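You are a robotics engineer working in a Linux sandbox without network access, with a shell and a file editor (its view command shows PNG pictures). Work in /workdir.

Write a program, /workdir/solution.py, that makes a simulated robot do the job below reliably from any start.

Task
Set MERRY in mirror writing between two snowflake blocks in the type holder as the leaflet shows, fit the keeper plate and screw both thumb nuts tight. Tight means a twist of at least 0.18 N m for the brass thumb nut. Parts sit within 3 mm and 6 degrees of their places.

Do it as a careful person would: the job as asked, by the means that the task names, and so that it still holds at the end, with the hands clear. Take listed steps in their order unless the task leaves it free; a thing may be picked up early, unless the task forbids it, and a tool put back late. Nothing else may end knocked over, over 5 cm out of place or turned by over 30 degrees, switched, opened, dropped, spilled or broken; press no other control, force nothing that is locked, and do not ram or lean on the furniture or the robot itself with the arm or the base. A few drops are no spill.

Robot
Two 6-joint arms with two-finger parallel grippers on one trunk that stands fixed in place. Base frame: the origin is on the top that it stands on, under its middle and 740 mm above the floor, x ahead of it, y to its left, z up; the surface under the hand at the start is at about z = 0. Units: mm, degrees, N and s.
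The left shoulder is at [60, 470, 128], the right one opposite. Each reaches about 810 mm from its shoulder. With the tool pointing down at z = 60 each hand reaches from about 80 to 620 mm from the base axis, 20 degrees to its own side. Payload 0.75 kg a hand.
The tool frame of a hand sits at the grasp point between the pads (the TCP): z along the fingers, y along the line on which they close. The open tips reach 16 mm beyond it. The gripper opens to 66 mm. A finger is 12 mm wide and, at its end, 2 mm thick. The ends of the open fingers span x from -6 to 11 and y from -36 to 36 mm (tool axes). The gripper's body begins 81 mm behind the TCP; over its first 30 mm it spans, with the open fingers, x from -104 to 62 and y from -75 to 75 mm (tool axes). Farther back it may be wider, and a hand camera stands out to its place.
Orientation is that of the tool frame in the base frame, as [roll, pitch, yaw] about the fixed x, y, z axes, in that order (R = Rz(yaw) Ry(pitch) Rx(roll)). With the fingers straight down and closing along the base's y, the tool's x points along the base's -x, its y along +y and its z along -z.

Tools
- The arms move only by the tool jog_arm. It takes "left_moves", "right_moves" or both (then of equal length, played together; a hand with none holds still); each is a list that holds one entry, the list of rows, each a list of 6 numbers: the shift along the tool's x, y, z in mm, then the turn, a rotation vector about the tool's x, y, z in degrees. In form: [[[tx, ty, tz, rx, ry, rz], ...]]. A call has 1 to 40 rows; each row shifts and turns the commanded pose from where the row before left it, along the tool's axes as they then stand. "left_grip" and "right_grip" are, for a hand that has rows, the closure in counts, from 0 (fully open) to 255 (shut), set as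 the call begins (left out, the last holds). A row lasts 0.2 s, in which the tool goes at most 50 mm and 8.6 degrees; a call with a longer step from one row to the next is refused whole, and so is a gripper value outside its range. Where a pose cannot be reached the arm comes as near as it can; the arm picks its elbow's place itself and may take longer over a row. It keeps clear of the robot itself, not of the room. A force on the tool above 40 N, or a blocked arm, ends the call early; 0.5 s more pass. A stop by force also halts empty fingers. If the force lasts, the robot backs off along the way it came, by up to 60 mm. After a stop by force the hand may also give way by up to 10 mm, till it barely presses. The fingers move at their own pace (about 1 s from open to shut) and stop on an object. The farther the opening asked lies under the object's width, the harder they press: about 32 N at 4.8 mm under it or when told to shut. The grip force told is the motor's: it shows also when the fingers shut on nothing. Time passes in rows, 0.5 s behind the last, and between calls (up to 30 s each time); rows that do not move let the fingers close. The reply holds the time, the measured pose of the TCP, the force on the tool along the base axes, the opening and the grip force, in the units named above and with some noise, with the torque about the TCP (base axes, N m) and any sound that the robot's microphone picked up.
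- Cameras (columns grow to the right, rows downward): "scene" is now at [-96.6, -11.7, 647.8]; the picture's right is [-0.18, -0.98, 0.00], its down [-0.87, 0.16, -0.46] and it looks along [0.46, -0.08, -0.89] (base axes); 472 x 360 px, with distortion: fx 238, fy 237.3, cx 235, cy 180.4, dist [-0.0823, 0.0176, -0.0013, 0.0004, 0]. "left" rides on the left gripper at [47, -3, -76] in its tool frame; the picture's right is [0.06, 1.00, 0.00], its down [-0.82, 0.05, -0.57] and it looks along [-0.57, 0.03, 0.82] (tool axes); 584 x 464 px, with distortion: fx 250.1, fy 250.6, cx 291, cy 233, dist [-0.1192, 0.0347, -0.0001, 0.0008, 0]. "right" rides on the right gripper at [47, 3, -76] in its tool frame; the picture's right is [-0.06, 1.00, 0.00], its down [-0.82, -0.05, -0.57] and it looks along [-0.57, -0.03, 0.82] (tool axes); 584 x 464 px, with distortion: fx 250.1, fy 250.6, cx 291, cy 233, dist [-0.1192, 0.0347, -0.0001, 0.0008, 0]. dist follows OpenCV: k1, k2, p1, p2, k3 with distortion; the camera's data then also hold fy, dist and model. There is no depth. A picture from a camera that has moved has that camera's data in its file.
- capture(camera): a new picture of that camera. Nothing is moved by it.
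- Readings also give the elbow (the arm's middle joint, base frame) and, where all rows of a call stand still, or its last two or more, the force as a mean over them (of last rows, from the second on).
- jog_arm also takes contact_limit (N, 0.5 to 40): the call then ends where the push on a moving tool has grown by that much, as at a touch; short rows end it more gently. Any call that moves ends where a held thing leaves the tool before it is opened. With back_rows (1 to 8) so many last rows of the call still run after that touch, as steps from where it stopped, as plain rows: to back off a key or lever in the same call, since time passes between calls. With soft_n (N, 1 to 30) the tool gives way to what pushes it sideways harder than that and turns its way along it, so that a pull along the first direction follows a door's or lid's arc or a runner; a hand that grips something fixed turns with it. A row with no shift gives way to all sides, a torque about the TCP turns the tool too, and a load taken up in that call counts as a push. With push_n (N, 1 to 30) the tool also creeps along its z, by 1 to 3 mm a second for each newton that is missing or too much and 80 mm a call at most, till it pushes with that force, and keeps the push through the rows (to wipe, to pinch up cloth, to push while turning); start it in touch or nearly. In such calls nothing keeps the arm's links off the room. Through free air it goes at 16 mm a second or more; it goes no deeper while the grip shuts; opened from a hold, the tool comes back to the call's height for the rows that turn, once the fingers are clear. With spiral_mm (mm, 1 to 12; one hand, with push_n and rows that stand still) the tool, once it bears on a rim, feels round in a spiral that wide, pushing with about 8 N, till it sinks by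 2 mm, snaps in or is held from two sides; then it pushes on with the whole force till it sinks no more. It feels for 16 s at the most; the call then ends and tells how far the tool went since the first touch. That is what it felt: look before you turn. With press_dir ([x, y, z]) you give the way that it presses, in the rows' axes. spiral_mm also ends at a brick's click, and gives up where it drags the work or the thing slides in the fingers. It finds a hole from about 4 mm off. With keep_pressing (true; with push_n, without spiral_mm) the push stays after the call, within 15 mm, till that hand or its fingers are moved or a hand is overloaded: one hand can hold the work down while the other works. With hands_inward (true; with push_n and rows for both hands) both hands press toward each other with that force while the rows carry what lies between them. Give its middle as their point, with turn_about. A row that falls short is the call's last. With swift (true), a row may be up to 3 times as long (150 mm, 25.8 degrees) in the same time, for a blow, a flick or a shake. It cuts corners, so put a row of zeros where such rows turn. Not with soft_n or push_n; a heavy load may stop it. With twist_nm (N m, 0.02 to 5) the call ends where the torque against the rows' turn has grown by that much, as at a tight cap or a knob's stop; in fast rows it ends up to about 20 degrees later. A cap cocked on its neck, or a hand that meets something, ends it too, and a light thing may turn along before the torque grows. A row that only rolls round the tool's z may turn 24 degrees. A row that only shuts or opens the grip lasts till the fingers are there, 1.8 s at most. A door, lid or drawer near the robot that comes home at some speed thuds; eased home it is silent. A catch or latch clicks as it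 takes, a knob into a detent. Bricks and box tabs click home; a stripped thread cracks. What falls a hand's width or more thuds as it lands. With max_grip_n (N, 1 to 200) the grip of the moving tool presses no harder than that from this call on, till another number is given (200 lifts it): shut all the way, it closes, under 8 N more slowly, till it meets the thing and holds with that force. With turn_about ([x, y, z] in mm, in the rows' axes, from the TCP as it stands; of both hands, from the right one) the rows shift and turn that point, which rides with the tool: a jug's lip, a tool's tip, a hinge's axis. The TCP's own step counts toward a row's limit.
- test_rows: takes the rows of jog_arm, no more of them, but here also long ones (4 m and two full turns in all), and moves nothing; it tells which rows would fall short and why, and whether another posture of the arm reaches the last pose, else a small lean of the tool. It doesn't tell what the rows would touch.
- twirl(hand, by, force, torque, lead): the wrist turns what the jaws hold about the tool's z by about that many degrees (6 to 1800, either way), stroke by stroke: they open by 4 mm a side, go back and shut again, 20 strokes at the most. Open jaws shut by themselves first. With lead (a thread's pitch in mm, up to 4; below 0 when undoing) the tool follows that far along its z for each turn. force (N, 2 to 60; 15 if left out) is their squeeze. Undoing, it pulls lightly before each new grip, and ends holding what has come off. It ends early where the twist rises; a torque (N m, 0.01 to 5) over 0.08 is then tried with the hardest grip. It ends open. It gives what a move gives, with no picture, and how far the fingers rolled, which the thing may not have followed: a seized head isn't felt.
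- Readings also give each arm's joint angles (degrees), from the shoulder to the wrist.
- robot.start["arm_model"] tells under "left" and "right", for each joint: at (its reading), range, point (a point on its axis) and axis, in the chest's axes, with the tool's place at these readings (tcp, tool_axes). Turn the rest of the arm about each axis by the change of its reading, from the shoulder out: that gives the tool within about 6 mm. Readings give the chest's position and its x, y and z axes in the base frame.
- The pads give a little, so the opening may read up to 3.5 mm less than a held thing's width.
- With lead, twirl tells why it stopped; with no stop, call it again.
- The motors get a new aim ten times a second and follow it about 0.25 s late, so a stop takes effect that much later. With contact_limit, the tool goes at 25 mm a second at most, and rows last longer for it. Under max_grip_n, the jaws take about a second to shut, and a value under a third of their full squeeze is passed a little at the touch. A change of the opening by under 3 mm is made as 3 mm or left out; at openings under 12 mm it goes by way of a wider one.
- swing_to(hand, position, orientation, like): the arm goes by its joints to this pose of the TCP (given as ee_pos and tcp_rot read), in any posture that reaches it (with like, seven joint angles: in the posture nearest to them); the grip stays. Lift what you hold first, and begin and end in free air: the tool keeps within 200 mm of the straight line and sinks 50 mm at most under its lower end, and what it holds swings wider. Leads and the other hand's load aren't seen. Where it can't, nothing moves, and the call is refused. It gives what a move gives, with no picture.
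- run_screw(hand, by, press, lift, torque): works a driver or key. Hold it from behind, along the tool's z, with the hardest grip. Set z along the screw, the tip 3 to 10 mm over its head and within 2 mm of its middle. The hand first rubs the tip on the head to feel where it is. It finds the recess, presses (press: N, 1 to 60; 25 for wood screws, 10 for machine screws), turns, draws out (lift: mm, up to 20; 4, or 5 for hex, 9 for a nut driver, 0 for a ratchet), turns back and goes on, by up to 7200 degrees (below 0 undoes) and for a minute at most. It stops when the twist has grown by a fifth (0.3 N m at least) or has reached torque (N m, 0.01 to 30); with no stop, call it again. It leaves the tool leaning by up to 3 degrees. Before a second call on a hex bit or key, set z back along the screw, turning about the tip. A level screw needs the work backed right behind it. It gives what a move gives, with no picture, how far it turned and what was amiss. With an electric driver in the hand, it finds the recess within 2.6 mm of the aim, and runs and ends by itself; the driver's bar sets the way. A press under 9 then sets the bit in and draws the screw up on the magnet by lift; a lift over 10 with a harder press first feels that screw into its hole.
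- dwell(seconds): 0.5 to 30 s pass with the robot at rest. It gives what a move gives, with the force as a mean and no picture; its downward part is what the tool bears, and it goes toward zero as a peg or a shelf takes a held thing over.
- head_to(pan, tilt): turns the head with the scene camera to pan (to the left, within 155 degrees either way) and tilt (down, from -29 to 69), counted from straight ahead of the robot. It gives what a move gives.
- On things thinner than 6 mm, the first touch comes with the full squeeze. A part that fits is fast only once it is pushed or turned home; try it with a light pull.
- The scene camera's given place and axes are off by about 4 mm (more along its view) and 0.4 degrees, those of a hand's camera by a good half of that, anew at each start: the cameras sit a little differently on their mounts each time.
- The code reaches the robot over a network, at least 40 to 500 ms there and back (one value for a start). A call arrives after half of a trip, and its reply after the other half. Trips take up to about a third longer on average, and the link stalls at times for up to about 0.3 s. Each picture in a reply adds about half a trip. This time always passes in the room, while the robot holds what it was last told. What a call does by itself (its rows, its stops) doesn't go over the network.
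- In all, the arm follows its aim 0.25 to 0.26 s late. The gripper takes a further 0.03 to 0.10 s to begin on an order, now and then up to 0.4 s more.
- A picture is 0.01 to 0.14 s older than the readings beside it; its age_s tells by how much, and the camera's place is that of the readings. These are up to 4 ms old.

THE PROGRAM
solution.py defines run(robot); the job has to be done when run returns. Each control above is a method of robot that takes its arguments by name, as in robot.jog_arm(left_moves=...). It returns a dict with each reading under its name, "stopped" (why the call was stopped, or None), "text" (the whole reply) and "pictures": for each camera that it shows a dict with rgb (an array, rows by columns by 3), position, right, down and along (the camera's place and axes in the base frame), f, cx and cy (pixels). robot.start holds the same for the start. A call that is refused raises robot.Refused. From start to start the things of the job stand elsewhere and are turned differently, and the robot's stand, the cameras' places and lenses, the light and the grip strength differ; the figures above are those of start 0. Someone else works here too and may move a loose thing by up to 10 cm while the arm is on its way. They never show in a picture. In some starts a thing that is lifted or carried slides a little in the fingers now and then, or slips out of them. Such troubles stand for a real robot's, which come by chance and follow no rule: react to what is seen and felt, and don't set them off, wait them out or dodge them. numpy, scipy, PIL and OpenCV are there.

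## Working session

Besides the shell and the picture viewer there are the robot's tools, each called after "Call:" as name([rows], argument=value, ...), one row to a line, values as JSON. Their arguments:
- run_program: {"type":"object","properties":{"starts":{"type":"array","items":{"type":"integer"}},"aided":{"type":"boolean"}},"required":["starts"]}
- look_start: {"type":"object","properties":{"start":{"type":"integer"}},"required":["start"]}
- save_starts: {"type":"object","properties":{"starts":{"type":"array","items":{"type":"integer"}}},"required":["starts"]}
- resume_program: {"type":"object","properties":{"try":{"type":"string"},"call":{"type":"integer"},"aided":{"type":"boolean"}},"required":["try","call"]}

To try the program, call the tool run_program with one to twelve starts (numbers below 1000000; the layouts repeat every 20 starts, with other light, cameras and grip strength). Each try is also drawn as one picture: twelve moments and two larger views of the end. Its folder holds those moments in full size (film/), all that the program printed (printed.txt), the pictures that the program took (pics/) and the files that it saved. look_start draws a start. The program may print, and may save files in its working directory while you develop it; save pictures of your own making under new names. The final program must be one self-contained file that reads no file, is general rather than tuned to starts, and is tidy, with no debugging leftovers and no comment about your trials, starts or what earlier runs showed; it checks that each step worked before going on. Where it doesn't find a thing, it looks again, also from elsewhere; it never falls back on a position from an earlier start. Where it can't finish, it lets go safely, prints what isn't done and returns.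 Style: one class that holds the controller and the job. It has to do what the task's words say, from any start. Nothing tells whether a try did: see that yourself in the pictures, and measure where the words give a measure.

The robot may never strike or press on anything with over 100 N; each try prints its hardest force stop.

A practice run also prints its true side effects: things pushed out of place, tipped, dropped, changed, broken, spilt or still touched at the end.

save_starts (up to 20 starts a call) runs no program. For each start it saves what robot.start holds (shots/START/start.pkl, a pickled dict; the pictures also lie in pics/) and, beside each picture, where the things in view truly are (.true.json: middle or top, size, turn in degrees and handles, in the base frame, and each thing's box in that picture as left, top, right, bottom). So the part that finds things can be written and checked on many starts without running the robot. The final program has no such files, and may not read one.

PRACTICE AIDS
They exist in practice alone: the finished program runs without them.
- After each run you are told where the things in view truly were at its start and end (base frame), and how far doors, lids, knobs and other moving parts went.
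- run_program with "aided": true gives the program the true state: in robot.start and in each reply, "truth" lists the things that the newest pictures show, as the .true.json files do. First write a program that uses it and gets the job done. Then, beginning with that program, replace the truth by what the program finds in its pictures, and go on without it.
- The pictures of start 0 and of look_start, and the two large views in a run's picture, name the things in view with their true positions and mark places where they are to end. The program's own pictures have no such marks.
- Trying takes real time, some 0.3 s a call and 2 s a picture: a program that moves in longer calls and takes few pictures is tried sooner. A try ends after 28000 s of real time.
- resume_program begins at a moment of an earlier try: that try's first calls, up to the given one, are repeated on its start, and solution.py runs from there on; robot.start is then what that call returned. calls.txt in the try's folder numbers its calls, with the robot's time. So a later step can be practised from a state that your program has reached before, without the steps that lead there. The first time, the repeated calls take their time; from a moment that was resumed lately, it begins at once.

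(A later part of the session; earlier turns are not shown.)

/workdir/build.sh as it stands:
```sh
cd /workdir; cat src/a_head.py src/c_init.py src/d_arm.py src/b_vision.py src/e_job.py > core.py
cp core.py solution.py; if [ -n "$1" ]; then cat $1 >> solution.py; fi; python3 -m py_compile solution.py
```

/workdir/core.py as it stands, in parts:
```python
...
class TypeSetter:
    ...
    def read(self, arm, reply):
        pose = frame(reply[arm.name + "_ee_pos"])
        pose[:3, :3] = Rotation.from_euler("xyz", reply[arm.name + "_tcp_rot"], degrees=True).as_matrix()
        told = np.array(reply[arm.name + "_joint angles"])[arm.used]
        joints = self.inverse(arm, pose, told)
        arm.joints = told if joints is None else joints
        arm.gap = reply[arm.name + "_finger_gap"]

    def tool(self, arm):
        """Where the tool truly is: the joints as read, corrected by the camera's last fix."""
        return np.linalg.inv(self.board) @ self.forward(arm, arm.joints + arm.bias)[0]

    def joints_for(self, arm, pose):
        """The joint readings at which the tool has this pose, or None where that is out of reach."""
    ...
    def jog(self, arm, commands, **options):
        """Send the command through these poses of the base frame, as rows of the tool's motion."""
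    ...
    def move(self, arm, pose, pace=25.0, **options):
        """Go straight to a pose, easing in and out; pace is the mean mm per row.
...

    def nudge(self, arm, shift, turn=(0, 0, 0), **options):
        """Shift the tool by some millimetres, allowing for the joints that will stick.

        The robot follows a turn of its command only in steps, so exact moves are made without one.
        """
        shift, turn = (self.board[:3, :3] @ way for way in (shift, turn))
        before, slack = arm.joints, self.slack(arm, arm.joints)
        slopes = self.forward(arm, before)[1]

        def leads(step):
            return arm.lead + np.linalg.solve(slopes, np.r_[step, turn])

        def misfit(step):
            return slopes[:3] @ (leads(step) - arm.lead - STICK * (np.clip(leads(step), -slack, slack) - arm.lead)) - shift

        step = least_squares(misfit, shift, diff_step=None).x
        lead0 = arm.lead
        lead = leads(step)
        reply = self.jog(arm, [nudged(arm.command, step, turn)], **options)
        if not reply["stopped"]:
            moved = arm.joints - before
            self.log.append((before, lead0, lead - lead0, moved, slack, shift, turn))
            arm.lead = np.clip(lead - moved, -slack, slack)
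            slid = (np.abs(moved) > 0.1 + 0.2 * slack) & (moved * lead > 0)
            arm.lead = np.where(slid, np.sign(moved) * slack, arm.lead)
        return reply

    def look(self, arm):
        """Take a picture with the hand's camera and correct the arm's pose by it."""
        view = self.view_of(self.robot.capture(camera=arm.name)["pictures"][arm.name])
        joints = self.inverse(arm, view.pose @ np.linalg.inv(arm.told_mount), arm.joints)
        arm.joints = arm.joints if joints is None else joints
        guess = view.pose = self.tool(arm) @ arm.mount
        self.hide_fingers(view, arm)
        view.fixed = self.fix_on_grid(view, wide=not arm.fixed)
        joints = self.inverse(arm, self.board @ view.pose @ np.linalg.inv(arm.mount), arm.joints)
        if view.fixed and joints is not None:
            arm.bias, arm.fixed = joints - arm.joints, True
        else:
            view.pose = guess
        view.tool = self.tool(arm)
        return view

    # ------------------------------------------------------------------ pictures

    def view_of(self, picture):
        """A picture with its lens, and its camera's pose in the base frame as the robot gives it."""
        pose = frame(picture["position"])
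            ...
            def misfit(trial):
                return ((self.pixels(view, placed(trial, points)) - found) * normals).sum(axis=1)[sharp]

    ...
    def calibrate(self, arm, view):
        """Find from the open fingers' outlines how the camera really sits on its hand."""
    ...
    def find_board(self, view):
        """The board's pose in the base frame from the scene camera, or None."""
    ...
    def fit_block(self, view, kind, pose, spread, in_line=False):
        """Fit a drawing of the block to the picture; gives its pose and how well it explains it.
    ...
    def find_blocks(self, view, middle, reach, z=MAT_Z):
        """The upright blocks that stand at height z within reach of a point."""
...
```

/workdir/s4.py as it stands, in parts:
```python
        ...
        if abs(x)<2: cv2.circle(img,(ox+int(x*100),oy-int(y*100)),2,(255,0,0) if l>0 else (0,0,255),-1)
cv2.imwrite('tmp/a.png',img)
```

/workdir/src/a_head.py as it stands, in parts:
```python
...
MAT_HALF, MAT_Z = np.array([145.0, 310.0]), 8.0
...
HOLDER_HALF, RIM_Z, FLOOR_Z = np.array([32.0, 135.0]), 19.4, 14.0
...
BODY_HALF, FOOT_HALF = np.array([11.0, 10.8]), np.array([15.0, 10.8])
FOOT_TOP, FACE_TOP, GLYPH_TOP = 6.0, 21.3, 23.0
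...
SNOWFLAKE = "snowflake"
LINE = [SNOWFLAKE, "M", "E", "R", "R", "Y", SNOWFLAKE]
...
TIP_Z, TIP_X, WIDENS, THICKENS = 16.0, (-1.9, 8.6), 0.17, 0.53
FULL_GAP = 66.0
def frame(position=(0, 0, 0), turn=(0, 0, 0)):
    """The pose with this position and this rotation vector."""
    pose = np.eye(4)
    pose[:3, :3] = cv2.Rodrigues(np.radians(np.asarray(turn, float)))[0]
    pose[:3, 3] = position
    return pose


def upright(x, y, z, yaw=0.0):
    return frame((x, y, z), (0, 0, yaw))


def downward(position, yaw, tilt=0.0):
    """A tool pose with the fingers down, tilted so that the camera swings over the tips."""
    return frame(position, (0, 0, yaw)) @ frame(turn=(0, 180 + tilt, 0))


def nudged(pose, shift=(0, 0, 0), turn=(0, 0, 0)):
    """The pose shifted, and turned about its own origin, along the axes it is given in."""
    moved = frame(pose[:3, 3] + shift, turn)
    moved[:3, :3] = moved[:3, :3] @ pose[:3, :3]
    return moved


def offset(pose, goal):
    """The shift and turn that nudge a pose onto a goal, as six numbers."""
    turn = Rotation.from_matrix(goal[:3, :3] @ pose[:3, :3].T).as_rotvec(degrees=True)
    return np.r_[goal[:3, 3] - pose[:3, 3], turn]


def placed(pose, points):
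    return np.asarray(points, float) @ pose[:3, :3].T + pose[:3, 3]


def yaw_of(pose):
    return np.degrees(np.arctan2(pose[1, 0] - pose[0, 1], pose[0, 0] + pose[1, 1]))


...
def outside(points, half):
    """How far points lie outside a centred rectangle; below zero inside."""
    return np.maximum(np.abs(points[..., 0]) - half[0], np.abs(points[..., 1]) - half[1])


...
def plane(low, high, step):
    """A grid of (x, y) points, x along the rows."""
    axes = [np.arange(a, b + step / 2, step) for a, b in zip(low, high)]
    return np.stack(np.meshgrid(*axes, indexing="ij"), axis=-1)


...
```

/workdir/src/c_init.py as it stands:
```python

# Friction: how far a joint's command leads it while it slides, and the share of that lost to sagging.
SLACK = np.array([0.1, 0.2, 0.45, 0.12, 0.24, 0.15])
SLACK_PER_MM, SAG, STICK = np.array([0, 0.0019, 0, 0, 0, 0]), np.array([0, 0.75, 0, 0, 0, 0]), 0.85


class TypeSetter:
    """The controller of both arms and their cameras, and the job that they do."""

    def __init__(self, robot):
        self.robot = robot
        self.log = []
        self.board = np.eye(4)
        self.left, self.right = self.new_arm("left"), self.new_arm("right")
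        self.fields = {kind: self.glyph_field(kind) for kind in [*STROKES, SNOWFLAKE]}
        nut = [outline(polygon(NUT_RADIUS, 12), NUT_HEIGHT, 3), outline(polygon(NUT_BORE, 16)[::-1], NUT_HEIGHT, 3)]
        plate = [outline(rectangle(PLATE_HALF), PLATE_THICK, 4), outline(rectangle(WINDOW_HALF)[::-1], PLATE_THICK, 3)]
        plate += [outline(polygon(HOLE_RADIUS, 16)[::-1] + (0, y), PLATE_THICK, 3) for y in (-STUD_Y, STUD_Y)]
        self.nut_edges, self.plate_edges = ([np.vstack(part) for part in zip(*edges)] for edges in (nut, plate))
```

```bash
cd /workdir && python3 - <<'EOF'
import pickle,json,numpy as np
T=json.load(open(f'/workdir/shots/0/pics/000_scene.true.json'))['things']
print([t for t in T if 'leaflet' in t['name'] or 'plate' in t['name']])
k=[k for k in T[0] if k not in('name','centre','size') and isinstance(T[0][k],(int,float))][0]
for s in range(20):
    T=json.load(open(f'/workdir/shots/{s}/pics/000_scene.true.json'))['things']
    h=[t for t in T if 'holder' in t['name']][0]['centre']
    o=[]
    for t in T:
        n=t['name'].replace(' type block','').replace('letter ','').replace('brass thumb ','')
        if 'holder' in n or 'board' in n: continue
        if abs(t[k]+90)>0.5 or 'leaflet' in n: o.append(f"{n[:6]}({t['centre'][0]-h[0]:.0f},{t['centre'][1]-h[1]:.0f},{(t[k]+90+180)%360-180:.0f})")
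    print(s,h[:2],*o)
EOF
```

```text
[{'name': 'keeper plate', 'centre': [355.0, -100.0, 23.0], 'size': [256.0, 48.0, 5.0], 'yaw': -90.0, 'tilt': 0, 'foot_top_z': [20.0, 25.0], 'box': [196, 132, 277, 156]}, {'name': 'leaflet', 'centre': [531.0, -83.0, 133.0], 'size': [420.0, 193.0, 265.0], 'yaw': -91.0, 'tilt': 0, 'foot_top_z': [0.0, 265.0], 'box': [139, 22, 291, 137]}]
0 [250.0, -60.0] snowfl(33,195,-15) r(-69,161,-27) nut(-27,-198,-11) leafle(281,-23,-1)
1 [350.0, -10.0] e(85,267,77) leafle(272,-65,2)
2 [250.0, -60.0] snowfl(41,218,-41) m(-74,274,-147) snowfl(-72,202,107) leafle(269,69,2)
3 [250.0, -60.0] y(-35,262,118) leafle(265,-48,1)
4 [250.0, -60.0] snowfl(-77,221,-162) nut(-59,-235,-32) leafle(276,-72,1)
5 [250.0, -60.0] leafle(274,76,-1)
6 [250.0, -60.0] snowfl(-73,216,-155) leafle(275,-16,2)
7 [250.0, -60.0] leafle(275,-15,3)
8 [250.0, -60.0] snowfl(-68,211,-85) leafle(278,-63,-3)
9 [250.0, -60.0] m(-99,249,28) r(86,217,23) nut(11,-195,-10) leafle(262,-54,-1)
10 [250.0, -60.0] e(92,272,-143) leafle(276,-39,4)
11 [300.0, -60.0] e(110,272,-123) leafle(263,57,2)
12 [250.0, -60.0] snowfl(27,211,114) m(-88,244,-4) leafle(280,17,0)
13 [250.0, -60.0] e(87,269,60) leafle(273,-75,-3)
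14 [350.0, -10.0] snowfl(20,190,-102) r(80,188,-1)
15 [250.0, -60.0] r(85,192,-45) y(-32,255,-112) nut(21,-196,-75) leafle(280,-25,0)
16 [250.0, -60.0] snowfl(40,198,-174) m(-79,266,9) e(108,266,-6) leafle(269,-42,-1)
17 [250.0, -60.0] snowfl(37,218,45) leafle(270,31,3)
18 [350.0, -10.0] snowfl(-71,201,-99)
19 [250.0, -60.0] nut(-35,-234,95) leafle(277,-9,-2)
```

```bash
cd /workdir && python3 - <<'EOF'
s=open('src/d_arm.py').read()
a=s.index('        def misfit(step):'); b=s.index('    def look(self')
s=s[:a]+'''        def misfit(step):
            moved = leads(step) - arm.lead - STICK * (np.clip(leads(step), -slack, slack) - arm.lead)
            return np.r_[(slopes[:3] @ moved - shift) * (1, 1, 0.4), 0.07 * (step - shift)]

        step = least_squares(misfit, shift).x
        lead = leads(step)
        reply = self.jog(arm, [nudged(arm.command, step, turn)], **options)
        if not reply["stopped"]:
            moved = arm.joints - before
            slid = (np.abs(moved) > 0.1 + 0.2 * slack) & (moved * lead > 0)
            arm.lead = np.where(slid, np.sign(moved) * slack, np.clip(lead - moved, -slack, slack))
        return reply

    def steer(self, arm, pose, tolerance=None):
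        """Nudge the tool onto a near pose; with a tolerance for each freedom, until it is met."""
        for _ in range(1 if tolerance is None else 6):
            error = offset(self.tool(arm), pose)
            if tolerance is None:
                self.nudge(arm, error[:3])
            elif (np.abs(error) < tolerance).all():
                break
            else:
                self.nudge(arm, error[:3], error[3:] * (np.abs(error) > tolerance)[3:])

    def travel(self, arm, pose, **options):
        """Go to a pose over the top of all that stands on the board."""
        for point in (self.tool(arm), pose):
            if point[2, 3] < TRAVEL_Z - 5:
                self.move(arm, nudged(point, (0, 0, TRAVEL_Z - point[2, 3])), **options)
        self.move(arm, pose, **options)

    def set_gap(self, arm, gap):
        self.jog(arm, [], **{arm.name + "_grip": round(255 * (1 - gap / FULL_GAP))})

'''+s[b:]
s=s.replace("def nudge(self, arm, shift, turn=(0, 0, 0), **options):","def nudge(self, arm, shift, turn=(0, 0, 0), **options):")
open('src/d_arm.py','w').write(s)
s=open('src/c_init.py').read()
s=s.replace("0.85\n","0.92\n").replace("        self.log = []\n","        self.loose = []\n")
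s=s.replace("class TypeSetter","""# What the hand keeps clear of: the leaflet that leans behind the board, and the robot's trunk.
TRAVEL_Z, LEAFLET_X, LEAFLET_LEAN, TRUNK_RADIUS = 80.0, 168.0, 0.36, 70.0
HAND = np.array([(x, y, z) for x in np.linspace(-104, 62, 5) for y in np.linspace(-75, 75, 5) for z in (-111, -81)])

# Where the blocks go along the holder, and how a block leans while its foot enters.
SLOTS = -66.4 + 21.85 * np.arange(7)
ENTRY_LEAN = 6.0


class TypeSetter""").replace("0.92\n\n\n","0.92\n\n")
open('src/c_init.py','w').write(s)
EOF
cat > src/e_job.py <<'EOF'

    # ------------------------------------------------------------------ getting ready

    def park(self, arm):
        side = np.sign(arm.points[0, 1])
        self.travel(arm, np.linalg.inv(self.board) @ downward((300, side * 450, 200), 0))

    def get_ready(self):
        """Put both hands aside, calibrate their cameras and find the board."""
        for arm in (self.right, self.left):
            self.park(arm)
            if not self.calibrate(arm, self.view_of(self.robot.capture(camera=arm.name)["pictures"][arm.name])):
                raise RuntimeError(f"the {arm.name} camera does not show its fingers")
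        for pan, tilt in ((0, 62), (-12, 55), (12, 68), (0, 48)):
            self.robot.head_to(pan=pan, tilt=tilt)
            board = self.find_board(self.view_of(self.robot.capture(camera="scene")["pictures"]["scene"]))
            if board is not None:
                self.board = board
                return
        raise RuntimeError("the board is not in sight")

    def has_room(self, arm, tool, gap, others):
        """Whether the arm reaches this pose and the way up from it, with the hand clear of all else."""
        hand = placed(tool, HAND)
        fingers = placed(tool, [(x, side * (gap / 2 + y), TIP_Z - 12) for x in (-4, 3, 11)
                                for side in (-1, 1) for y in (0, 8)])
        return ((hand[:, 0] < LEAFLET_X + LEAFLET_LEAN * hand[:, 2] - 6).all()
                and np.linalg.norm(placed(self.board, hand)[:, :2], axis=1).min() > TRUNK_RADIUS
                and all(outside(placed(np.linalg.inv(other.pose), fingers), BODY_HALF).min() > 3 for other in others)
                and all(self.joints_for(arm, nudged(tool, (0, 0, up))) is not None for up in (0, 55)))

    # ------------------------------------------------------------------ the blocks

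    def note_blocks(self, view, middle, reach):
        """Bring the list of loose blocks up to date around a point; gives those seen there."""
        seen = [block for block in self.find_blocks(view, middle, reach)
                if outside(block.pose[:2, 3], HOLDER_HALF) > 8]
        self.loose = seen + [old for old in self.loose
                             if all(np.linalg.norm(old.pose[:2, 3] - new.pose[:2, 3]) > 18 for new in seen)]
        return seen

    def search_block(self, arm, kind):
        """A loose block of this kind, looked for from several places if none is known."""
        for x, y in ((0, 215), (-60, 130), (60, 130), (-60, 290), (60, 290), (-60, 0), (60, 0), (None, None)):
            known = [block for block in self.loose if block.kind == kind]
            if known:
                return min(known, key=lambda block: np.linalg.norm(block.pose[:2, 3]))
            if x is None:
                raise RuntimeError(f"the {kind} block is not in sight")
            self.travel(arm, downward((x, y + 30, 125), 90, 20))
            view = self.look(arm)
            if view.fixed:
                self.note_blocks(view, (x, y), 125)

    @staticmethod
    def block_grip(turn, tilt):
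        """The tool in a block's frame, with the fingertips just above the ledge of its foot."""
        grip = downward((0, 0, 0), 90 + turn, tilt)
        lowest, pad = placed(grip, [(TIP_X[0], 0, TIP_Z), (np.mean(TIP_X), 0, TIP_Z - 6)])
        return nudged(grip, (-pad[0], -pad[1], FOOT_TOP + 2.5 - lowest[2]))

    @staticmethod
    def entering(x, y, z):
        """A block's pose as it leans toward the robot, its lower edge at height z."""
        return frame((x - FOOT_HALF[0], y, z), (0, -ENTRY_LEAN, 0)) @ frame((FOOT_HALF[0], 0, 0))

    def plan_grip(self, arm, block, slot):
        """How to grip a block, and where to put it down first if that grip does not suit the holder."""
        others = [other for other in self.loose if other is not block]
        if block.kind == SNOWFLAKE and abs(yaw_of(block.pose)) > 90:
            block.pose = block.pose @ upright(0, 0, 0, 180)
        for tilt in (20, 12):
            grip = self.block_grip(0, tilt)
            if (self.has_room(arm, block.pose @ grip, BLOCK_GAP, others)
                    and self.has_room(arm, upright(0, slot, FLOOR_Z) @ grip, BLOCK_GAP, [])):
                return grip, None
        for turn, tilt in [(turn, tilt) for tilt in (20, 10, 0) for turn in (0, 180, 90, -90)]:
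            grip = self.block_grip(turn, tilt)
            if self.has_room(arm, block.pose @ grip, BLOCK_GAP, others):
                spot = self.free_spot(arm, block.pose, others, (grip, self.block_grip(0, 20)))
                if spot is not None:
                    return grip, spot
        raise RuntimeError(f"there is no room to grip the {block.kind} block")

    def free_spot(self, arm, near, others, grips):
        """The nearest free place on the mat where an upright block can be held with these grips."""
        spots = plane((-110, 90), (110, 280), 10.0).reshape(-1, 2)
        for spot in spots[np.argsort(np.linalg.norm(spots - near[:2, 3], axis=1))]:
            pose = upright(*spot, MAT_Z)
            if (outside(spot, HOLDER_HALF) > 40 and all(np.linalg.norm(other.pose[:2, 3] - spot) > 44 for other in others)
                    and all(self.has_room(arm, pose @ grip, BLOCK_GAP, others) for grip in grips)):
                return pose
        return None

    def take_block(self, arm, block, slot):
        """Grip a block; gives its pose in the tool's frame and where it has to be put down first."""
        self.set_gap(arm, BLOCK_GAP)
        grip, spot = self.plan_grip(arm, block, slot)
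        for height in (50, 22):
            (self.travel if height > 30 else self.move)(arm, nudged(block.pose @ grip, (0, 0, height)))
            view = self.look(arm)
            self.loose = [other for other in self.loose if other is not block]
            expected = block.pose
            seen = self.note_blocks(view, expected[:2, 3], 70 if height > 30 else 12) if view.fixed else []
            seen = [new for new in seen if new.kind == block.kind
                    and np.linalg.norm(new.pose[:2, 3] - expected[:2, 3]) < 8]
            if not seen:
                return None, None
            block = seen[0]
            if block.kind == SNOWFLAKE and abs(yaw_of(np.linalg.inv(expected) @ block.pose)) > 90:
                block.pose = block.pose @ upright(0, 0, 0, 180)
            if abs(yaw_of(np.linalg.inv(expected) @ block.pose)) > 10:
                return None, None
        self.move(arm, nudged(block.pose @ grip, (0, 0, 4)), 10)
        self.steer(arm, block.pose @ grip)
        self.set_gap(arm, 0)
        view = self.look(arm)
        pose, score = self.fit_block(view, block.kind, block.pose, (2, 2, 0, 0, 0, 3))
        self.say("grip", block.kind, arm.gap, view.fixed, score, offset(view.tool, pose @ grip))
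        if not 17 < arm.gap < 25 or score < 0.7:
            self.set_gap(arm, BLOCK_GAP)
            return None, None
        self.loose = [other for other in self.loose if other is not block]
        return np.linalg.inv(view.tool) @ pose, spot

    def check_hold(self, arm, kind, held):
        """Look again at the block in the hand; gives its pose in the tool's frame, or None if it is gone."""
        view = self.look(arm)
        pose, score = self.fit_block(view, kind, view.tool @ held, (0.5, 2, 1.5, 3, 0.3, 1), in_line=True)
        self.say("hold", kind, arm.gap, view.fixed, score, offset(view.tool @ held, pose))
        return np.linalg.inv(view.tool) @ pose if arm.gap > 17 and score > 0.6 else None

    def insert_block(self, arm, kind, held, slot):
        """Dip the block's near edge into the holder, slide it to the wall and let it down."""
        for x, y, z in ((1.5, 4, 42), (1.5, 3, 25)):
            goal = self.entering(x, slot + y, z) @ np.linalg.inv(held)
            (self.travel if z > 40 else self.move)(arm, goal)
            held = self.check_hold(arm, kind, held)
            if held is None:
                return
        grip = np.linalg.inv(held)
        self.steer(arm, self.entering(1.5, slot + 1.2, RIM_Z + 2.2) @ grip, (0.8, 0.7, 1.3, 1.5, 1.5, 0.5))
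        self.say("  over", offset(self.entering(1.5, slot + 1.2, RIM_Z + 2.2), self.tool(arm) @ held))
        for x, y, z in ((1.5, 1.2, RIM_Z - 2.2), (-1.2, 0.5, RIM_Z - 3.2), (-0.8, 0, FLOOR_Z)):
            self.steer(arm, self.entering(x, slot + y, z) @ grip)
            self.say("  step", offset(self.entering(0, slot, FLOOR_Z), self.tool(arm) @ held))
        self.set_gap(arm, BLOCK_GAP)

    def seated(self, view, kind, slot):
        """The pose of the block that is seen at a slot, or None."""
        fits = [self.fit_block(view, kind, upright(x, slot, z), (2, 2, 3, 0, 0, 4), in_line=True)
                for x, z in ((0, FLOOR_Z), (-3, FLOOR_Z + 3))]
        pose, score = max(fits, key=lambda fit: fit[1])
        self.say("  seat", kind, view.fixed, score, offset(upright(0, slot, FLOOR_Z), pose))
        return pose if score > 0.6 else None

    def set_block(self, arm, kind, slot):
        for _ in range(6):
            held, spot = self.take_block(arm, self.search_block(arm, kind), slot)
            if held is None:
                continue
            if spot is not None:
                self.travel(arm, nudged(spot, (0, 0, 26)) @ np.linalg.inv(held))
                held = self.check_hold(arm, kind, held)
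                if held is not None:
                    self.move(arm, nudged(spot, (0, 0, 4)) @ np.linalg.inv(held), 10)
                    self.steer(arm, spot @ np.linalg.inv(held))
                    self.loose.append(SimpleNamespace(kind=kind, pose=spot))
                self.set_gap(arm, BLOCK_GAP)
                continue
            self.insert_block(arm, kind, held, slot)
            self.move(arm, nudged(self.tool(arm), (0, 0, 22)), 10)
            if self.seated(self.look(arm), kind, slot) is not None:
                return
        raise RuntimeError(f"the {kind} block is not in the holder")

    def say(self, *words):
        pass

    def run(self):
        self.get_ready()
        for kind, slot in zip(LINE, SLOTS):
            self.set_block(self.left, kind, slot)
        self.park(self.left)


def run(robot):
    TypeSetter(robot).run()
EOF
sed -i 's/^ENTRY_LEAN = 6.0/ENTRY_LEAN, BLOCK_GAP = 6.0, 36.0/' src/c_init.py
cat > dev.py <<'EOF'


import pickle as _pickle
np.set_printoptions(suppress=True, precision=1, linewidth=220)


class Dev(TypeSetter):
    def __init__(self, robot):
        self.out = open("out.txt", "w")
        self.views = []
        self.calls = 0
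        self.last = robot.start
        dev = self

        class Proxy:
            start = robot.start
            Refused = robot.Refused

            def __getattr__(self, name):
                def call(**kw):
                    r = getattr(robot, name)(**kw)
                    dev.calls += 1
                    dev.last = r
                    if name == "capture":
                        dev.picture = r["pictures"][kw["camera"]]
                    if r.get("stopped") or name not in ("capture", "jog_arm", "head_to"):
                        dev.say("!!", name, r.get("stopped"), [l for l in r["text"].split("\n") if not l.startswith(("left", "right", "chest", "head", "time"))])
                    elif "sound" in r["text"] or "heard" in r["text"] or "short" in r["text"]:
                        dev.say("!!", name, [l for l in r["text"].split("\n") if not l.startswith(("left", "right", "chest", "head", "time"))])
                    return r
                return call
        super().__init__(Proxy())

    def say(self, *words):
        print(f"[{self.calls} v{len(self.views) - 1}]", *[f"{w:.2f}" if isinstance(w, float) else w for w in words], file=self.out, flush=True)

    def look(self, arm):
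        view = super().look(arm)
        self.views.append(dict(call=self.calls, arm=arm.name, picture=self.picture, pose=view.pose, tool=view.tool, fixed=view.fixed,
                               gap=arm.gap, mount=arm.mount, bias=arm.bias, board=self.board, truth=self.last.get("truth")))
        if not view.fixed:
            self.say("NOFIX", getattr(view, "quality", None))
        return view


def run(robot):
    dev = Dev(robot)
    try:
        dev.run()
    except Exception:
        import traceback
        dev.say(traceback.format_exc())
    _pickle.dump(dev.views, open("views.pkl", "wb"))
EOF
sh build.sh dev.py
```

```text
(no output)
```

Call:
run_program(starts=[0], aided=true)

```text
start 0: the program ran to its end; ended at 151 s after 115 calls; force stops 0; side effects: none; picture: runs/010_start0/film.png
truly, at the start (base frame, mm): snowflake type block middle [283.0, 135.0, 20.0], turned -105.0 degrees; letter m type block middle [164.0, 200.0, 20.0], turned -90.0 degrees; letter e type block middle [350.0, 200.0, 20.0], turned -90.0 degrees; letter r type block middle [181.0, 101.0, 20.0], turned -117.0 degrees; letter r type block middle [350.0, 148.0, 20.0], turned -90.0 degrees; letter y type block middle [226.0, 200.0, 20.0], turned -90.0 degrees; snowflake type block middle [164.0, 148.0, 20.0], turned -90.0 degrees; keeper plate middle [355.0, -100.0, 23.0], turned -90.0 degrees; brass thumb nut middle [280.0, -275.0, 16.0], turned -90.0 degrees; brass thumb nut middle [223.0, -258.0, 16.0], turned -101.0 degrees; leaflet middle [531.0, -83.0, 133.0], turned -91.0 degrees; iron type holder middle [250.0, -60.0, 26.0], turned -90.0 degrees; type project board middle [250.0, -60.0, 10.0], turned -90.0 degrees; letter n type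 block middle [288.0, 200.0, 20.0], turned -90.0 degrees; letter l type block middle [226.0, 148.0, 20.0], turned -90.0 degrees
truly, at the end (base frame, mm): snowflake type block middle [250.0, -131.0, 30.0], turned -90.0 degrees; letter m type block middle [250.0, -107.0, 26.0], turned -90.0 degrees; letter e type block middle [251.0, -86.0, 28.0], turned -90.0 degrees; letter r type block middle [181.0, 101.0, 20.0], turned -117.0 degrees; letter r type block middle [350.0, 148.0, 20.0], turned -90.0 degrees; letter y type block middle [226.0, 200.0, 20.0], turned -90.0 degrees; snowflake type block middle [164.0, 148.0, 20.0], turned -90.0 degrees; keeper plate middle [355.0, -100.0, 23.0], turned -90.0 degrees; brass thumb nut middle [280.0, -275.0, 16.0], turned -90.0 degrees; brass thumb nut middle [223.0, -258.0, 16.0], turned -100.0 degrees; iron type holder middle [250.0, -60.0, 26.0], turned -90.0 degrees; type project board middle [250.0, -60.0, 10.0], turned -90.0 degrees; letter l type block middle [226.0, 148.0, 20.0], turned -90.0 degrees; leaflet middle [531.0, -83.0, 133.0], turned -91.0 degrees; letter n type block middle [288.0, 200.0, 20.0], turned -90.0 degrees; tin middle [125.0, -655.0, 12.0], turned -90.0 degrees
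```

```bash
cd /workdir && cat runs/010_start*/out.txt
```

```text
[17 v3] grip snowflake 20.90 True 0.93 [-0.3 -0.4 -0.2 -0.2 -0.3 -0.1]
[21 v4] hold snowflake 20.90 True 0.96 [-0.   1.5  1.4  3.8 -0.3  0.2]
[23 v5] hold snowflake 20.90 True 0.96 [ 0.   1.7  0.2  4.3 -0.1  0.4]
[25 v5]   over [-0.6 -0.2  0.6 -0.2  0.1  0.1]
[26 v5]   step [ 0.8  0.4  5.  -1.2 -0.1 -0.1]
[27 v5]   step [ 0.8 -0.   5.  -1.7 -0.3  0.1]
[28 v5]   step [ 0.5 -0.7  4.7 -2.7 -0.5  0.3]
[31 v6]   seat snowflake True 0.94 [ 0.5  2.7 -3.5  0.   0.   1.2]
[49 v13] grip M 20.90 True 0.93 [-0.3 -0.3  1.3 -0.1 -0.3  0.1]
[53 v14] hold M 20.90 True 0.98 [-0.  -0.2  1.2 -0.3 -0.  -0.3]
[55 v15] hold M 20.90 True 0.98 [-0.  -0.1  0.1 -0.3  0.1 -0. ]
[61 v15]   over [-0.3  0.3 -0.4 -0.1  0.2  0.5]
[62 v15]   step [ 1.5  0.7  4.4 -0.1  0.2  0.5]
[63 v15]   step [ 0.4 -0.9  3.3 -0.1  0.2  0.5]
[64 v15]   step [ 0.3 -1.7  2.5 -0.2  0.1  0.5]
[67 v16]   seat M True 0.96 [-0.4 -0.8  0.9  0.   0.   0.3]
[87 v24] grip E 20.90 True 0.94 [-0.1  0.6  0.3 -0.5 -0.   0.1]
[91 v25] hold E 20.90 True 0.98 [-0.3 -0.3  3.2 -0.3 -0.1 -0.1]
[93 v26] hold E 20.90 True 0.98 [ 0.1  0.1  0.   0.3 -0.3 -0. ]
[94 v26]   over [ 0.4 -0.1  0.2 -0.  -0.2  0. ]
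[95 v26]   step [ 2.3  0.2  6.2 -0.  -0.2  0. ]
[96 v26]   step [ 2.7 -2.   5.9 -0.3 -0.2  0.4]
[97 v26]   step [ 2.2 -3.4  5.4 -1.2 -0.7  0.3]
[100 v27]   seat E True 0.00 [0. 0. 0. 0. 0. 0.]
[115 v34] Traceback (most recent call last):
  File "solution.py", line 1001, in run
    dev.run()
    ~~~~~~~^^
  File "solution.py", line 947, in run
    self.set_block(self.left, kind, slot)
    ~~~~~~~~~~~~~~^^^^^^^^^^^^^^^^^^^^^^^
  File "solution.py", line 923, in set_block
    held, spot = self.take_block(arm, self.search_block(arm, kind), slot)
                                      ~~~~~~~~~~~~~~~~~^^^^^^^^^^^
  File "solution.py", line 813, in search_block
    raise RuntimeError(f"the {kind} block is not in sight")
RuntimeError: the E block is not in sight
```

```bash
cd /workdir && cat > vw.py <<'EOF'
import pickle,sys,numpy as np,cv2
# vw.py run cols scale idx...
V=pickle.load(open(f'runs/{sys.argv[1]}/views.pkl','rb')); cols=int(sys.argv[2]); sc=float(sys.argv[3])
ims=[]
for i in sys.argv[4:]:
    v=V[int(i)]; im=cv2.resize(np.ascontiguousarray(v['picture']['rgb'][...,::-1]),None,fx=sc,fy=sc,interpolation=cv2.INTER_CUBIC if sc>1 else cv2.INTER_AREA)
    cv2.putText(im,f"v{i} {v['fixed']}",(5,18),0,0.6,(0,255,255),2); ims.append(im)
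while len(ims)%cols: ims.append(0*ims[0])
cv2.imwrite('tmp/a.png',np.vstack([np.hstack(ims[i:i+cols]) for i in range(0,len(ims),cols)]))
EOF
python3 vw.py 010_start0 3 1 3 4 5 6 26 27; python3 - <<'EOF'
import pickle,numpy as np
np.set_printoptions(suppress=True,precision=1)
V=pickle.load(open('/workdir/runs/010_start0/views.pkl','rb'))
import core
for i,v in enumerate(V[:28]):
    T=v['truth']
    print(i,v['call'],v['tool'][:3,3],v['bias'],[(t['name'][:8],t['centre'],t['yaw'],t['tilt']) for t in T if 'block' in t['name'] and (t['centre'][2]>20.5)])
EOF
```

```text
0 8 [  3.  251.5 119.9] [ 0.4  0.6 -0.2 -2.2  0.6  0.8] []
1 11 [ 33.7 201.4  80.5] [ 0.5  0.5 -0.3 -2.3  0.7  1.1] []
2 13 [ 34.8 201.3  54.1] [ 0.5  0.5 -0.3 -2.3  0.8  0.9] []
3 17 [ 34.6 202.2  32.4] [ 0.4  0.5 -0.3 -2.4  0.8  1.1] []
4 21 [ -4.3 -55.6  65.7] [ 0.7  0.4 -0.1 -2.2  0.8  1. ] [('snowflak', [247.0, -123.0, 53.0], -90.0, 6)]
5 23 [ -0.5 -55.7  49.8] [ 0.7  0.4 -0.  -2.2  0.7  1. ] [('snowflak', [251.0, -124.0, 38.0], -90.0, 7)]
6 31 [ -2.5 -59.5  66. ] [ 0.6  0.4 -0.  -2.1  0.7  0.9] [('snowflak', [250.0, -127.0, 28.0], -89.0, 19)]
7 34 [  1.9 245.5 125.2] [ 0.4  0.6 -0.3 -2.2  0.7  0.8] [('snowflak', [250.0, -127.0, 28.0], -89.0, 19)]
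8 36 [-59.5 162.8 125.1] [ 0.4  0.3  0.2 -2.1  0.5  0.7] [('snowflak', [250.0, -127.0, 28.0], -89.0, 19)]
9 38 [ 58.6 156.4 124.5] [ 0.6  0.5 -0.2 -2.2  0.7  0.9] [('snowflak', [250.0, -127.0, 28.0], -89.0, 19)]
10 40 [-57.  319.8 122. ] [ 0.1  0.8 -0.2 -2.1  0.5  0.4] [('snowflak', [250.0, -127.0, 28.0], -89.0, 19)]
11 43 [-84.2 269.3  85.2] [-0.1  0.5  0.1 -2.   0.6  0.2] [('snowflak', [250.0, -127.0, 28.0], -89.0, 19)]
12 45 [-87.3 265.7  55.2] [-0.1  0.5 -0.1 -2.3  0.8  0.6] [('snowflak', [250.0, -127.0, 28.0], -89.0, 19)]
13 49 [-85.9 267.   30.9] [-0.1  0.5 -0.2 -2.6  0.9  0.7] [('snowflak', [250.0, -127.0, 28.0], -89.0, 19)]
14 53 [ -8.8 -35.4  67. ] [ 0.7  0.4 -0.  -2.2  0.9  1. ] [('snowflak', [250.0, -127.0, 28.0], -89.0, 19), ('letter m', [242.0, -103.0, 56.0], -91.0, 6)]
15 55 [ -0.8 -33.3  48.4] [ 0.6  0.2  0.1 -2.2  0.6  1. ] [('snowflak', [250.0, -127.0, 28.0], -89.0, 19), ('letter m', [250.0, -100.0, 36.0], -90.0, 6)]
16 67 [ -4.1 -38.5  59.2] [ 0.7  0.3  0.1 -2.2  0.6  1. ] [('snowflak', [250.0, -130.0, 29.0], -90.0, 27), ('letter m', [250.0, -105.0, 26.0], -90.0, 0)]
17 70 [  1.4 243.5 124.1] [ 0.4  0.6 -0.3 -2.2  0.7  0.8] [('snowflak', [250.0, -130.0, 29.0], -90.0, 27), ('letter m', [250.0, -105.0, 26.0], -90.0, 0)]
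18 72 [-59.4 162.2 125. ] [ 0.3  0.3  0.1 -2.1  0.6  0.7] [('snowflak', [250.0, -130.0, 29.0], -90.0, 27), ('letter m', [250.0, -105.0, 26.0], -90.0, 0)]
19 74 [ 58.9 157.9 124.4] [ 0.6  0.5 -0.3 -2.2  0.7  1. ] [('snowflak', [250.0, -130.0, 29.0], -90.0, 27), ('letter m', [250.0, -105.0, 26.0], -90.0, 0)]
20 76 [-57.  320.3 123.1] [ 0.2  0.8 -0.2 -2.1  0.5  0.5] [('snowflak', [250.0, -130.0, 29.0], -90.0, 27), ('letter m', [250.0, -105.0, 26.0], -90.0, 0)]
21 78 [ 58.6 317.9 128. ] [ 0.7  0.8 -0.7 -2.2  0.7  1.1] [('snowflak', [250.0, -130.0, 29.0], -90.0, 27), ('letter m', [250.0, -105.0, 26.0], -90.0, 0)]
22 81 [100.7 267.9  83.4] [ 0.7  0.7 -0.7 -2.3  0.8  1.2] [('snowflak', [250.0, -130.0, 29.0], -90.0, 27), ('letter m', [250.0, -105.0, 26.0], -90.0, 0)]
23 83 [100.6 265.9  53.5] [ 0.5  0.7 -0.9 -2.3  1.2  1.2] [('snowflak', [250.0, -130.0, 29.0], -90.0, 27), ('letter m', [250.0, -105.0, 26.0], -90.0, 0)]
24 87 [ 98.7 265.8  31.9] [ 0.7  0.7 -0.8 -2.6  1.   1.5] [('snowflak', [250.0, -130.0, 29.0], -90.0, 27), ('letter m', [250.0, -105.0, 26.0], -90.0, 0)]
25 91 [ -2.8 -10.1  66.1] [ 0.6  0.3  0.1 -2.2  0.6  1. ] [('snowflak', [250.0, -130.0, 29.0], -90.0, 27), ('letter m', [250.0, -105.0, 26.0], -90.0, 0), ('letter e', [248.0, -76.0, 54.0], -91.0, 6)]
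26 93 [ -1.3 -13.5  49.1] [ 0.6  0.3  0.1 -2.2  0.6  1. ] [('snowflak', [250.0, -130.0, 29.0], -90.0, 27), ('letter m', [250.0, -105.0, 26.0], -90.0, 0), ('letter e', [250.0, -79.0, 37.0], -90.0, 6)]
27 100 [ -4.1 -15.8  56.7] [ 0.6  0.4  0.  -2.2  0.6  1. ] [('snowflak', [250.0, -131.0, 30.0], -90.0, 16), ('letter m', [250.0, -107.0, 26.0], -90.0, 0), ('letter e', [251.0, -86.0, 28.0], -90.0, 12)]
```

View /workdir/tmp/a.png

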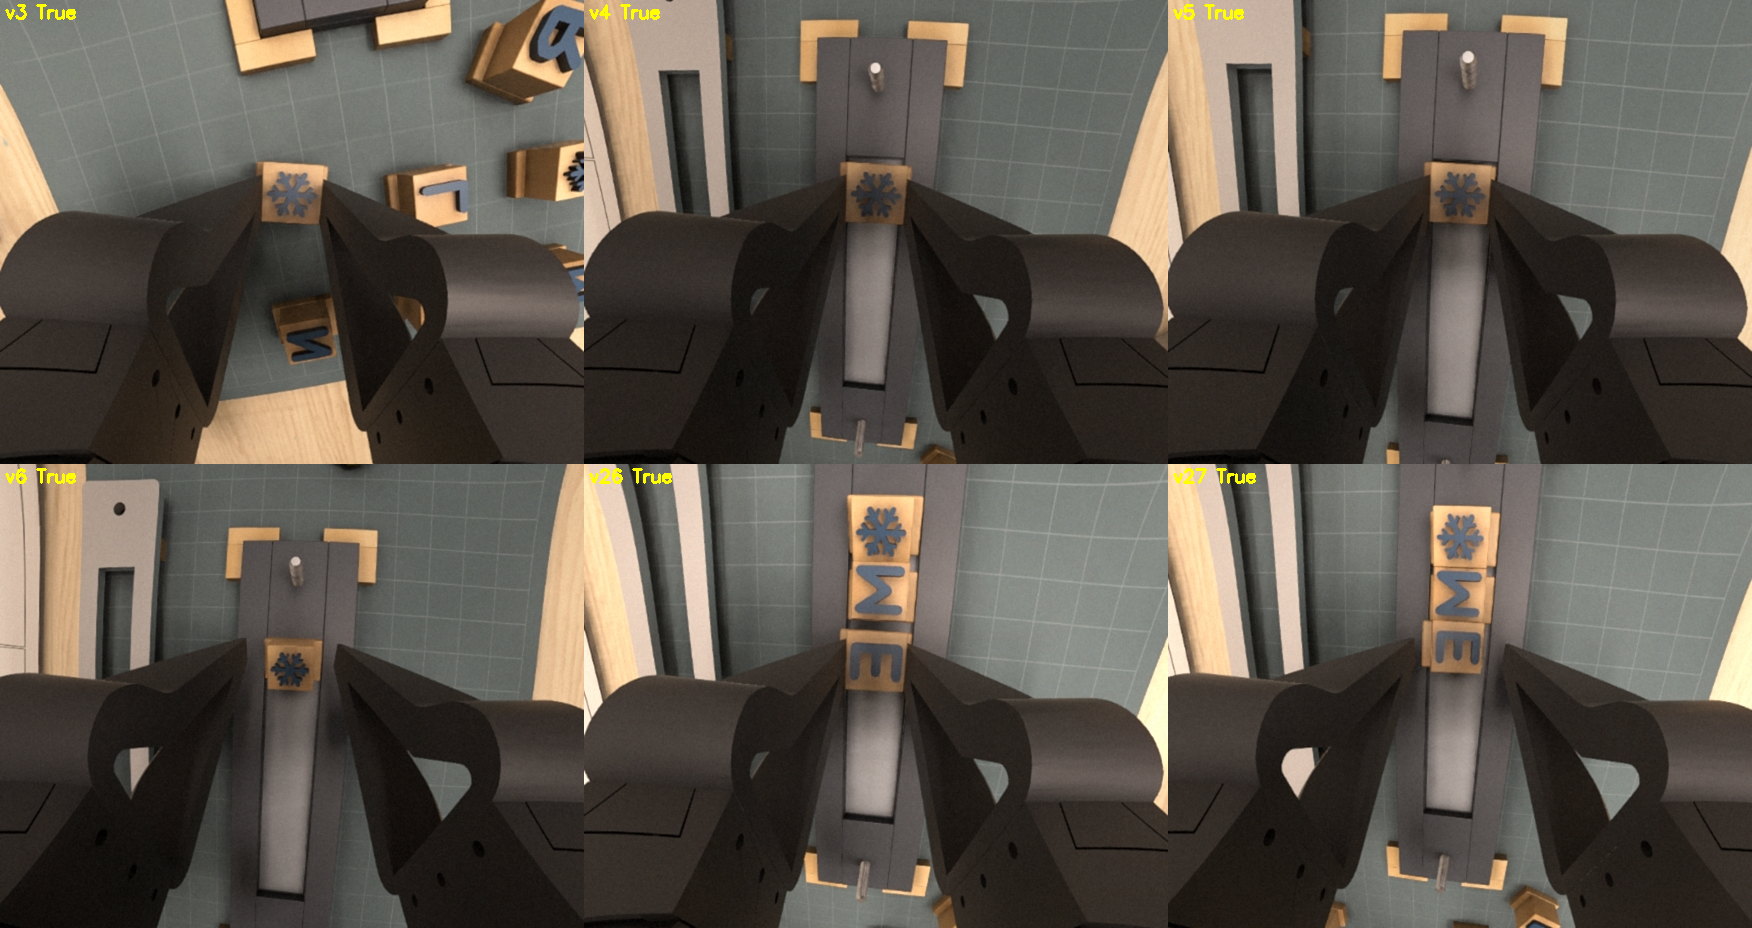

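```bash
cd /workdir && python3 - <<'EOF'
s=open('src/e_job.py').read()
a=s.index('    def check_hold('); b=s.index('    def seated(')
s=s[:a]+'''    def face_in_hand(self, view, kind, held):
        pose, score = self.fit_block(view, kind, view.tool @ held, (1, 2, 3, 0, 0, 1), in_line=True)
        return np.linalg.inv(view.tool) @ pose, score

    def check_hold(self, arm, kind, held):
        """Look again at the block in the hand; gives its pose in the tool's frame, or None if it is gone."""
        view = self.look(arm)
        face, score = self.face_in_hand(view, kind, held)
        self.say("hold", kind, arm.gap, view.fixed, score, offset(np.eye(4), np.linalg.inv(self.face) @ face))
        return held if arm.gap > 17 and score > 0.6 else None

    def insert_block(self, arm, kind, held, slot):
        """Dip the block's near edge into the holder, slide it to the wall and let it down."""
        grip = np.linalg.inv(held)
        for x, y, z in ((1.5, 4, 42), (1.5, 3, 25)):
            (self.travel if z > 40 else self.move)(arm, self.entering(x, slot + y, z) @ grip)
            if self.check_hold(arm, kind, held) is None:
                return
        self.steer(arm, self.entering(1.5, slot + 1.4, RIM_Z + 2) @ grip, (0.8, 0.8, 1.3, 1.5, 1.5, 0.5))
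        self.say("  over", offset(self.entering(1.5, slot + 1.4, RIM_Z + 2), self.tool(arm) @ held))
        self.steer(arm, self.entering(1.5, slot + 1.2, RIM_Z - 2) @ grip)
        self.say("  dip ", offset(self.entering(0, slot, FLOOR_Z), self.tool(arm) @ held))
        for _ in range(3):
            self.steer(arm, self.entering(-0.8, slot + 0.4, RIM_Z - 3) @ grip)
            at = offset(self.entering(0, slot, FLOOR_Z), self.tool(arm) @ held)
            self.say("  wall", at)
            if at[0] < 0.5:
                break
        goal = self.entering(-0.5, slot + 0.2, FLOOR_Z + 1, 2) @ grip
        error = offset(self.tool(arm), goal)
        self.nudge(arm, error[:3], error[3:])
        self.say("  flat", offset(upright(0, slot, FLOOR_Z), self.tool(arm) @ held))
        self.set_gap(arm, BLOCK_GAP)

'''+s[b:]
s=s.replace("def entering(x, y, z):","def entering(x, y, z, lean=ENTRY_LEAN):").replace("(0, -ENTRY_LEAN, 0)","(0, -lean, 0)")
s=s.replace("        return np.linalg.inv(view.tool) @ pose, spot\n","        held = np.linalg.inv(view.tool) @ pose\n        self.face, score = self.face_in_hand(view, block.kind, held)\n        self.say('face', score, offset(np.eye(4), np.linalg.inv(held) @ self.face))\n        return held, spot\n")
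s=s.replace("((0, 215), (-60, 130), (60, 130), (-60, 290), (60, 290), (-60, 0), (60, 0), (None, None))","((0, 215), (-60, 250), (60, 250), (-60, 100), (60, 100), (-60, 0), (60, 0), (None, None))").replace("(x, y + 30, 125)","(x, y + 100, 140)")
open('src/e_job.py','w').write(s)
EOF
sed -i 's/^ENTRY_LEAN, BLOCK_GAP = 6.0/ENTRY_LEAN, BLOCK_GAP = 8.0/' src/c_init.py; sh build.sh dev.py
```

```text
(no output)
```

Call:
run_program(starts=[0,2], aided=true)

```text
start 0: the program ran to its end; ended at 208 s after 188 calls; force stops 0; side effects: none; picture: runs/011_start0/film.png
truly, at the start (base frame, mm): snowflake type block middle [283.0, 135.0, 20.0], turned -105.0 degrees; letter m type block middle [164.0, 200.0, 20.0], turned -90.0 degrees; letter e type block middle [350.0, 200.0, 20.0], turned -90.0 degrees; letter r type block middle [181.0, 101.0, 20.0], turned -117.0 degrees; letter r type block middle [350.0, 148.0, 20.0], turned -90.0 degrees; letter y type block middle [226.0, 200.0, 20.0], turned -90.0 degrees; snowflake type block middle [164.0, 148.0, 20.0], turned -90.0 degrees; keeper plate middle [355.0, -100.0, 23.0], turned -90.0 degrees; brass thumb nut middle [280.0, -275.0, 16.0], turned -90.0 degrees; brass thumb nut middle [223.0, -258.0, 16.0], turned -101.0 degrees; leaflet middle [531.0, -83.0, 133.0], turned -91.0 degrees; iron type holder middle [250.0, -60.0, 26.0], turned -90.0 degrees; type project board middle [250.0, -60.0, 10.0], turned -90.0 degrees; letter n type block middle [288.0, 200.0, 20.0], turned -90.0 degrees; letter l type block middle [226.0, 148.0, 20.0], turned -90.0 degrees
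truly, at the end (base frame, mm): snowflake type block middle [250.0, 5.0, 26.0], turned -90.0 degrees; letter m type block middle [250.0, -105.0, 26.0], turned -90.0 degrees; letter e type block middle [250.0, -83.0, 26.0], turned -90.0 degrees; letter r type block middle [250.0, -61.0, 26.0], turned -90.0 degrees; letter r type block middle [250.0, -39.0, 26.0], turned -90.0 degrees; letter y type block middle [250.0, -17.0, 26.0], turned -90.0 degrees; snowflake type block middle [250.0, -127.0, 26.0], turned -90.0 degrees; keeper plate middle [355.0, -100.0, 23.0], turned -90.0 degrees; brass thumb nut middle [280.0, -275.0, 16.0], turned -90.0 degrees; brass thumb nut middle [223.0, -258.0, 16.0], turned -100.0 degrees; letter n type block middle [288.0, 200.0, 20.0], turned -90.0 degrees; tin middle [125.0, -655.0, 12.0], turned -90.0 degrees; letter l type block middle [226.0, 148.0, 20.0], turned -90.0 degrees; snowman middle [30.0, -650.0, 31.0], turned -90.0 degrees; iron type holder middle [250.0, -60.0, 26.0], turned -90.0 degrees; type project board middle [250.0, -60.0, 10.0], turned -90.0 degrees

start 2: the program ran to its end; ended at 154 s after 90 calls; force stops 0; side effects: none; picture: runs/011_start2/film.png
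truly, at the start (base frame, mm): snowflake type block middle [291.0, 158.0, 20.0], turned -131.0 degrees; letter m type block middle [176.0, 214.0, 20.0], turned 123.0 degrees; letter e type block middle [350.0, 200.0, 20.0], turned -90.0 degrees; letter r type block middle [164.0, 96.0, 20.0], turned -90.0 degrees; letter r type block middle [350.0, 148.0, 20.0], turned -90.0 degrees; letter y type block middle [226.0, 200.0, 20.0], turned -90.0 degrees; snowflake type block middle [178.0, 142.0, 20.0], turned 17.0 degrees; keeper plate middle [355.0, -100.0, 23.0], turned -90.0 degrees; brass thumb nut middle [280.0, -275.0, 16.0], turned -90.0 degrees; brass thumb nut middle [210.0, -275.0, 16.0], turned -90.0 degrees; letter n type block middle [288.0, 200.0, 20.0], turned -90.0 degrees; iron type holder middle [250.0, -60.0, 26.0], turned -90.0 degrees; letter l type block middle [226.0, 148.0, 20.0], turned -90.0 degrees; type project board middle [250.0, -60.0, 10.0], turned -90.0 degrees; leaflet middle [519.0, 9.0, 133.0], turned -88.0 degrees
truly, at the end (base frame, mm): snowflake type block middle [291.0, 158.0, 20.0], turned -131.0 degrees; letter m type block middle [246.0, -107.0, 29.0], turned -90.0 degrees; letter e type block middle [350.0, 200.0, 20.0], turned -90.0 degrees; letter r type block middle [164.0, 96.0, 20.0], turned -90.0 degrees; letter r type block middle [350.0, 148.0, 20.0], turned -90.0 degrees; letter y type block middle [226.0, 200.0, 20.0], turned -90.0 degrees; snowflake type block middle [226.0, -129.0, 31.0], turned 83.0 degrees; keeper plate middle [355.0, -100.0, 23.0], turned -90.0 degrees; brass thumb nut middle [280.0, -275.0, 16.0], turned -90.0 degrees; brass thumb nut middle [210.0, -275.0, 16.0], turned -90.0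 degrees; iron type holder middle [250.0, -60.0, 26.0], turned -90.0 degrees; type project board middle [250.0, -60.0, 10.0], turned -90.0 degrees; leaflet middle [519.0, 9.0, 133.0], turned -88.0 degrees; letter l type block middle [226.0, 148.0, 20.0], turned -90.0 degrees; letter n type block middle [288.0, 200.0, 20.0], turned -90.0 degrees; tin middle [125.0, -655.0, 12.0], turned -90.0 degrees
```

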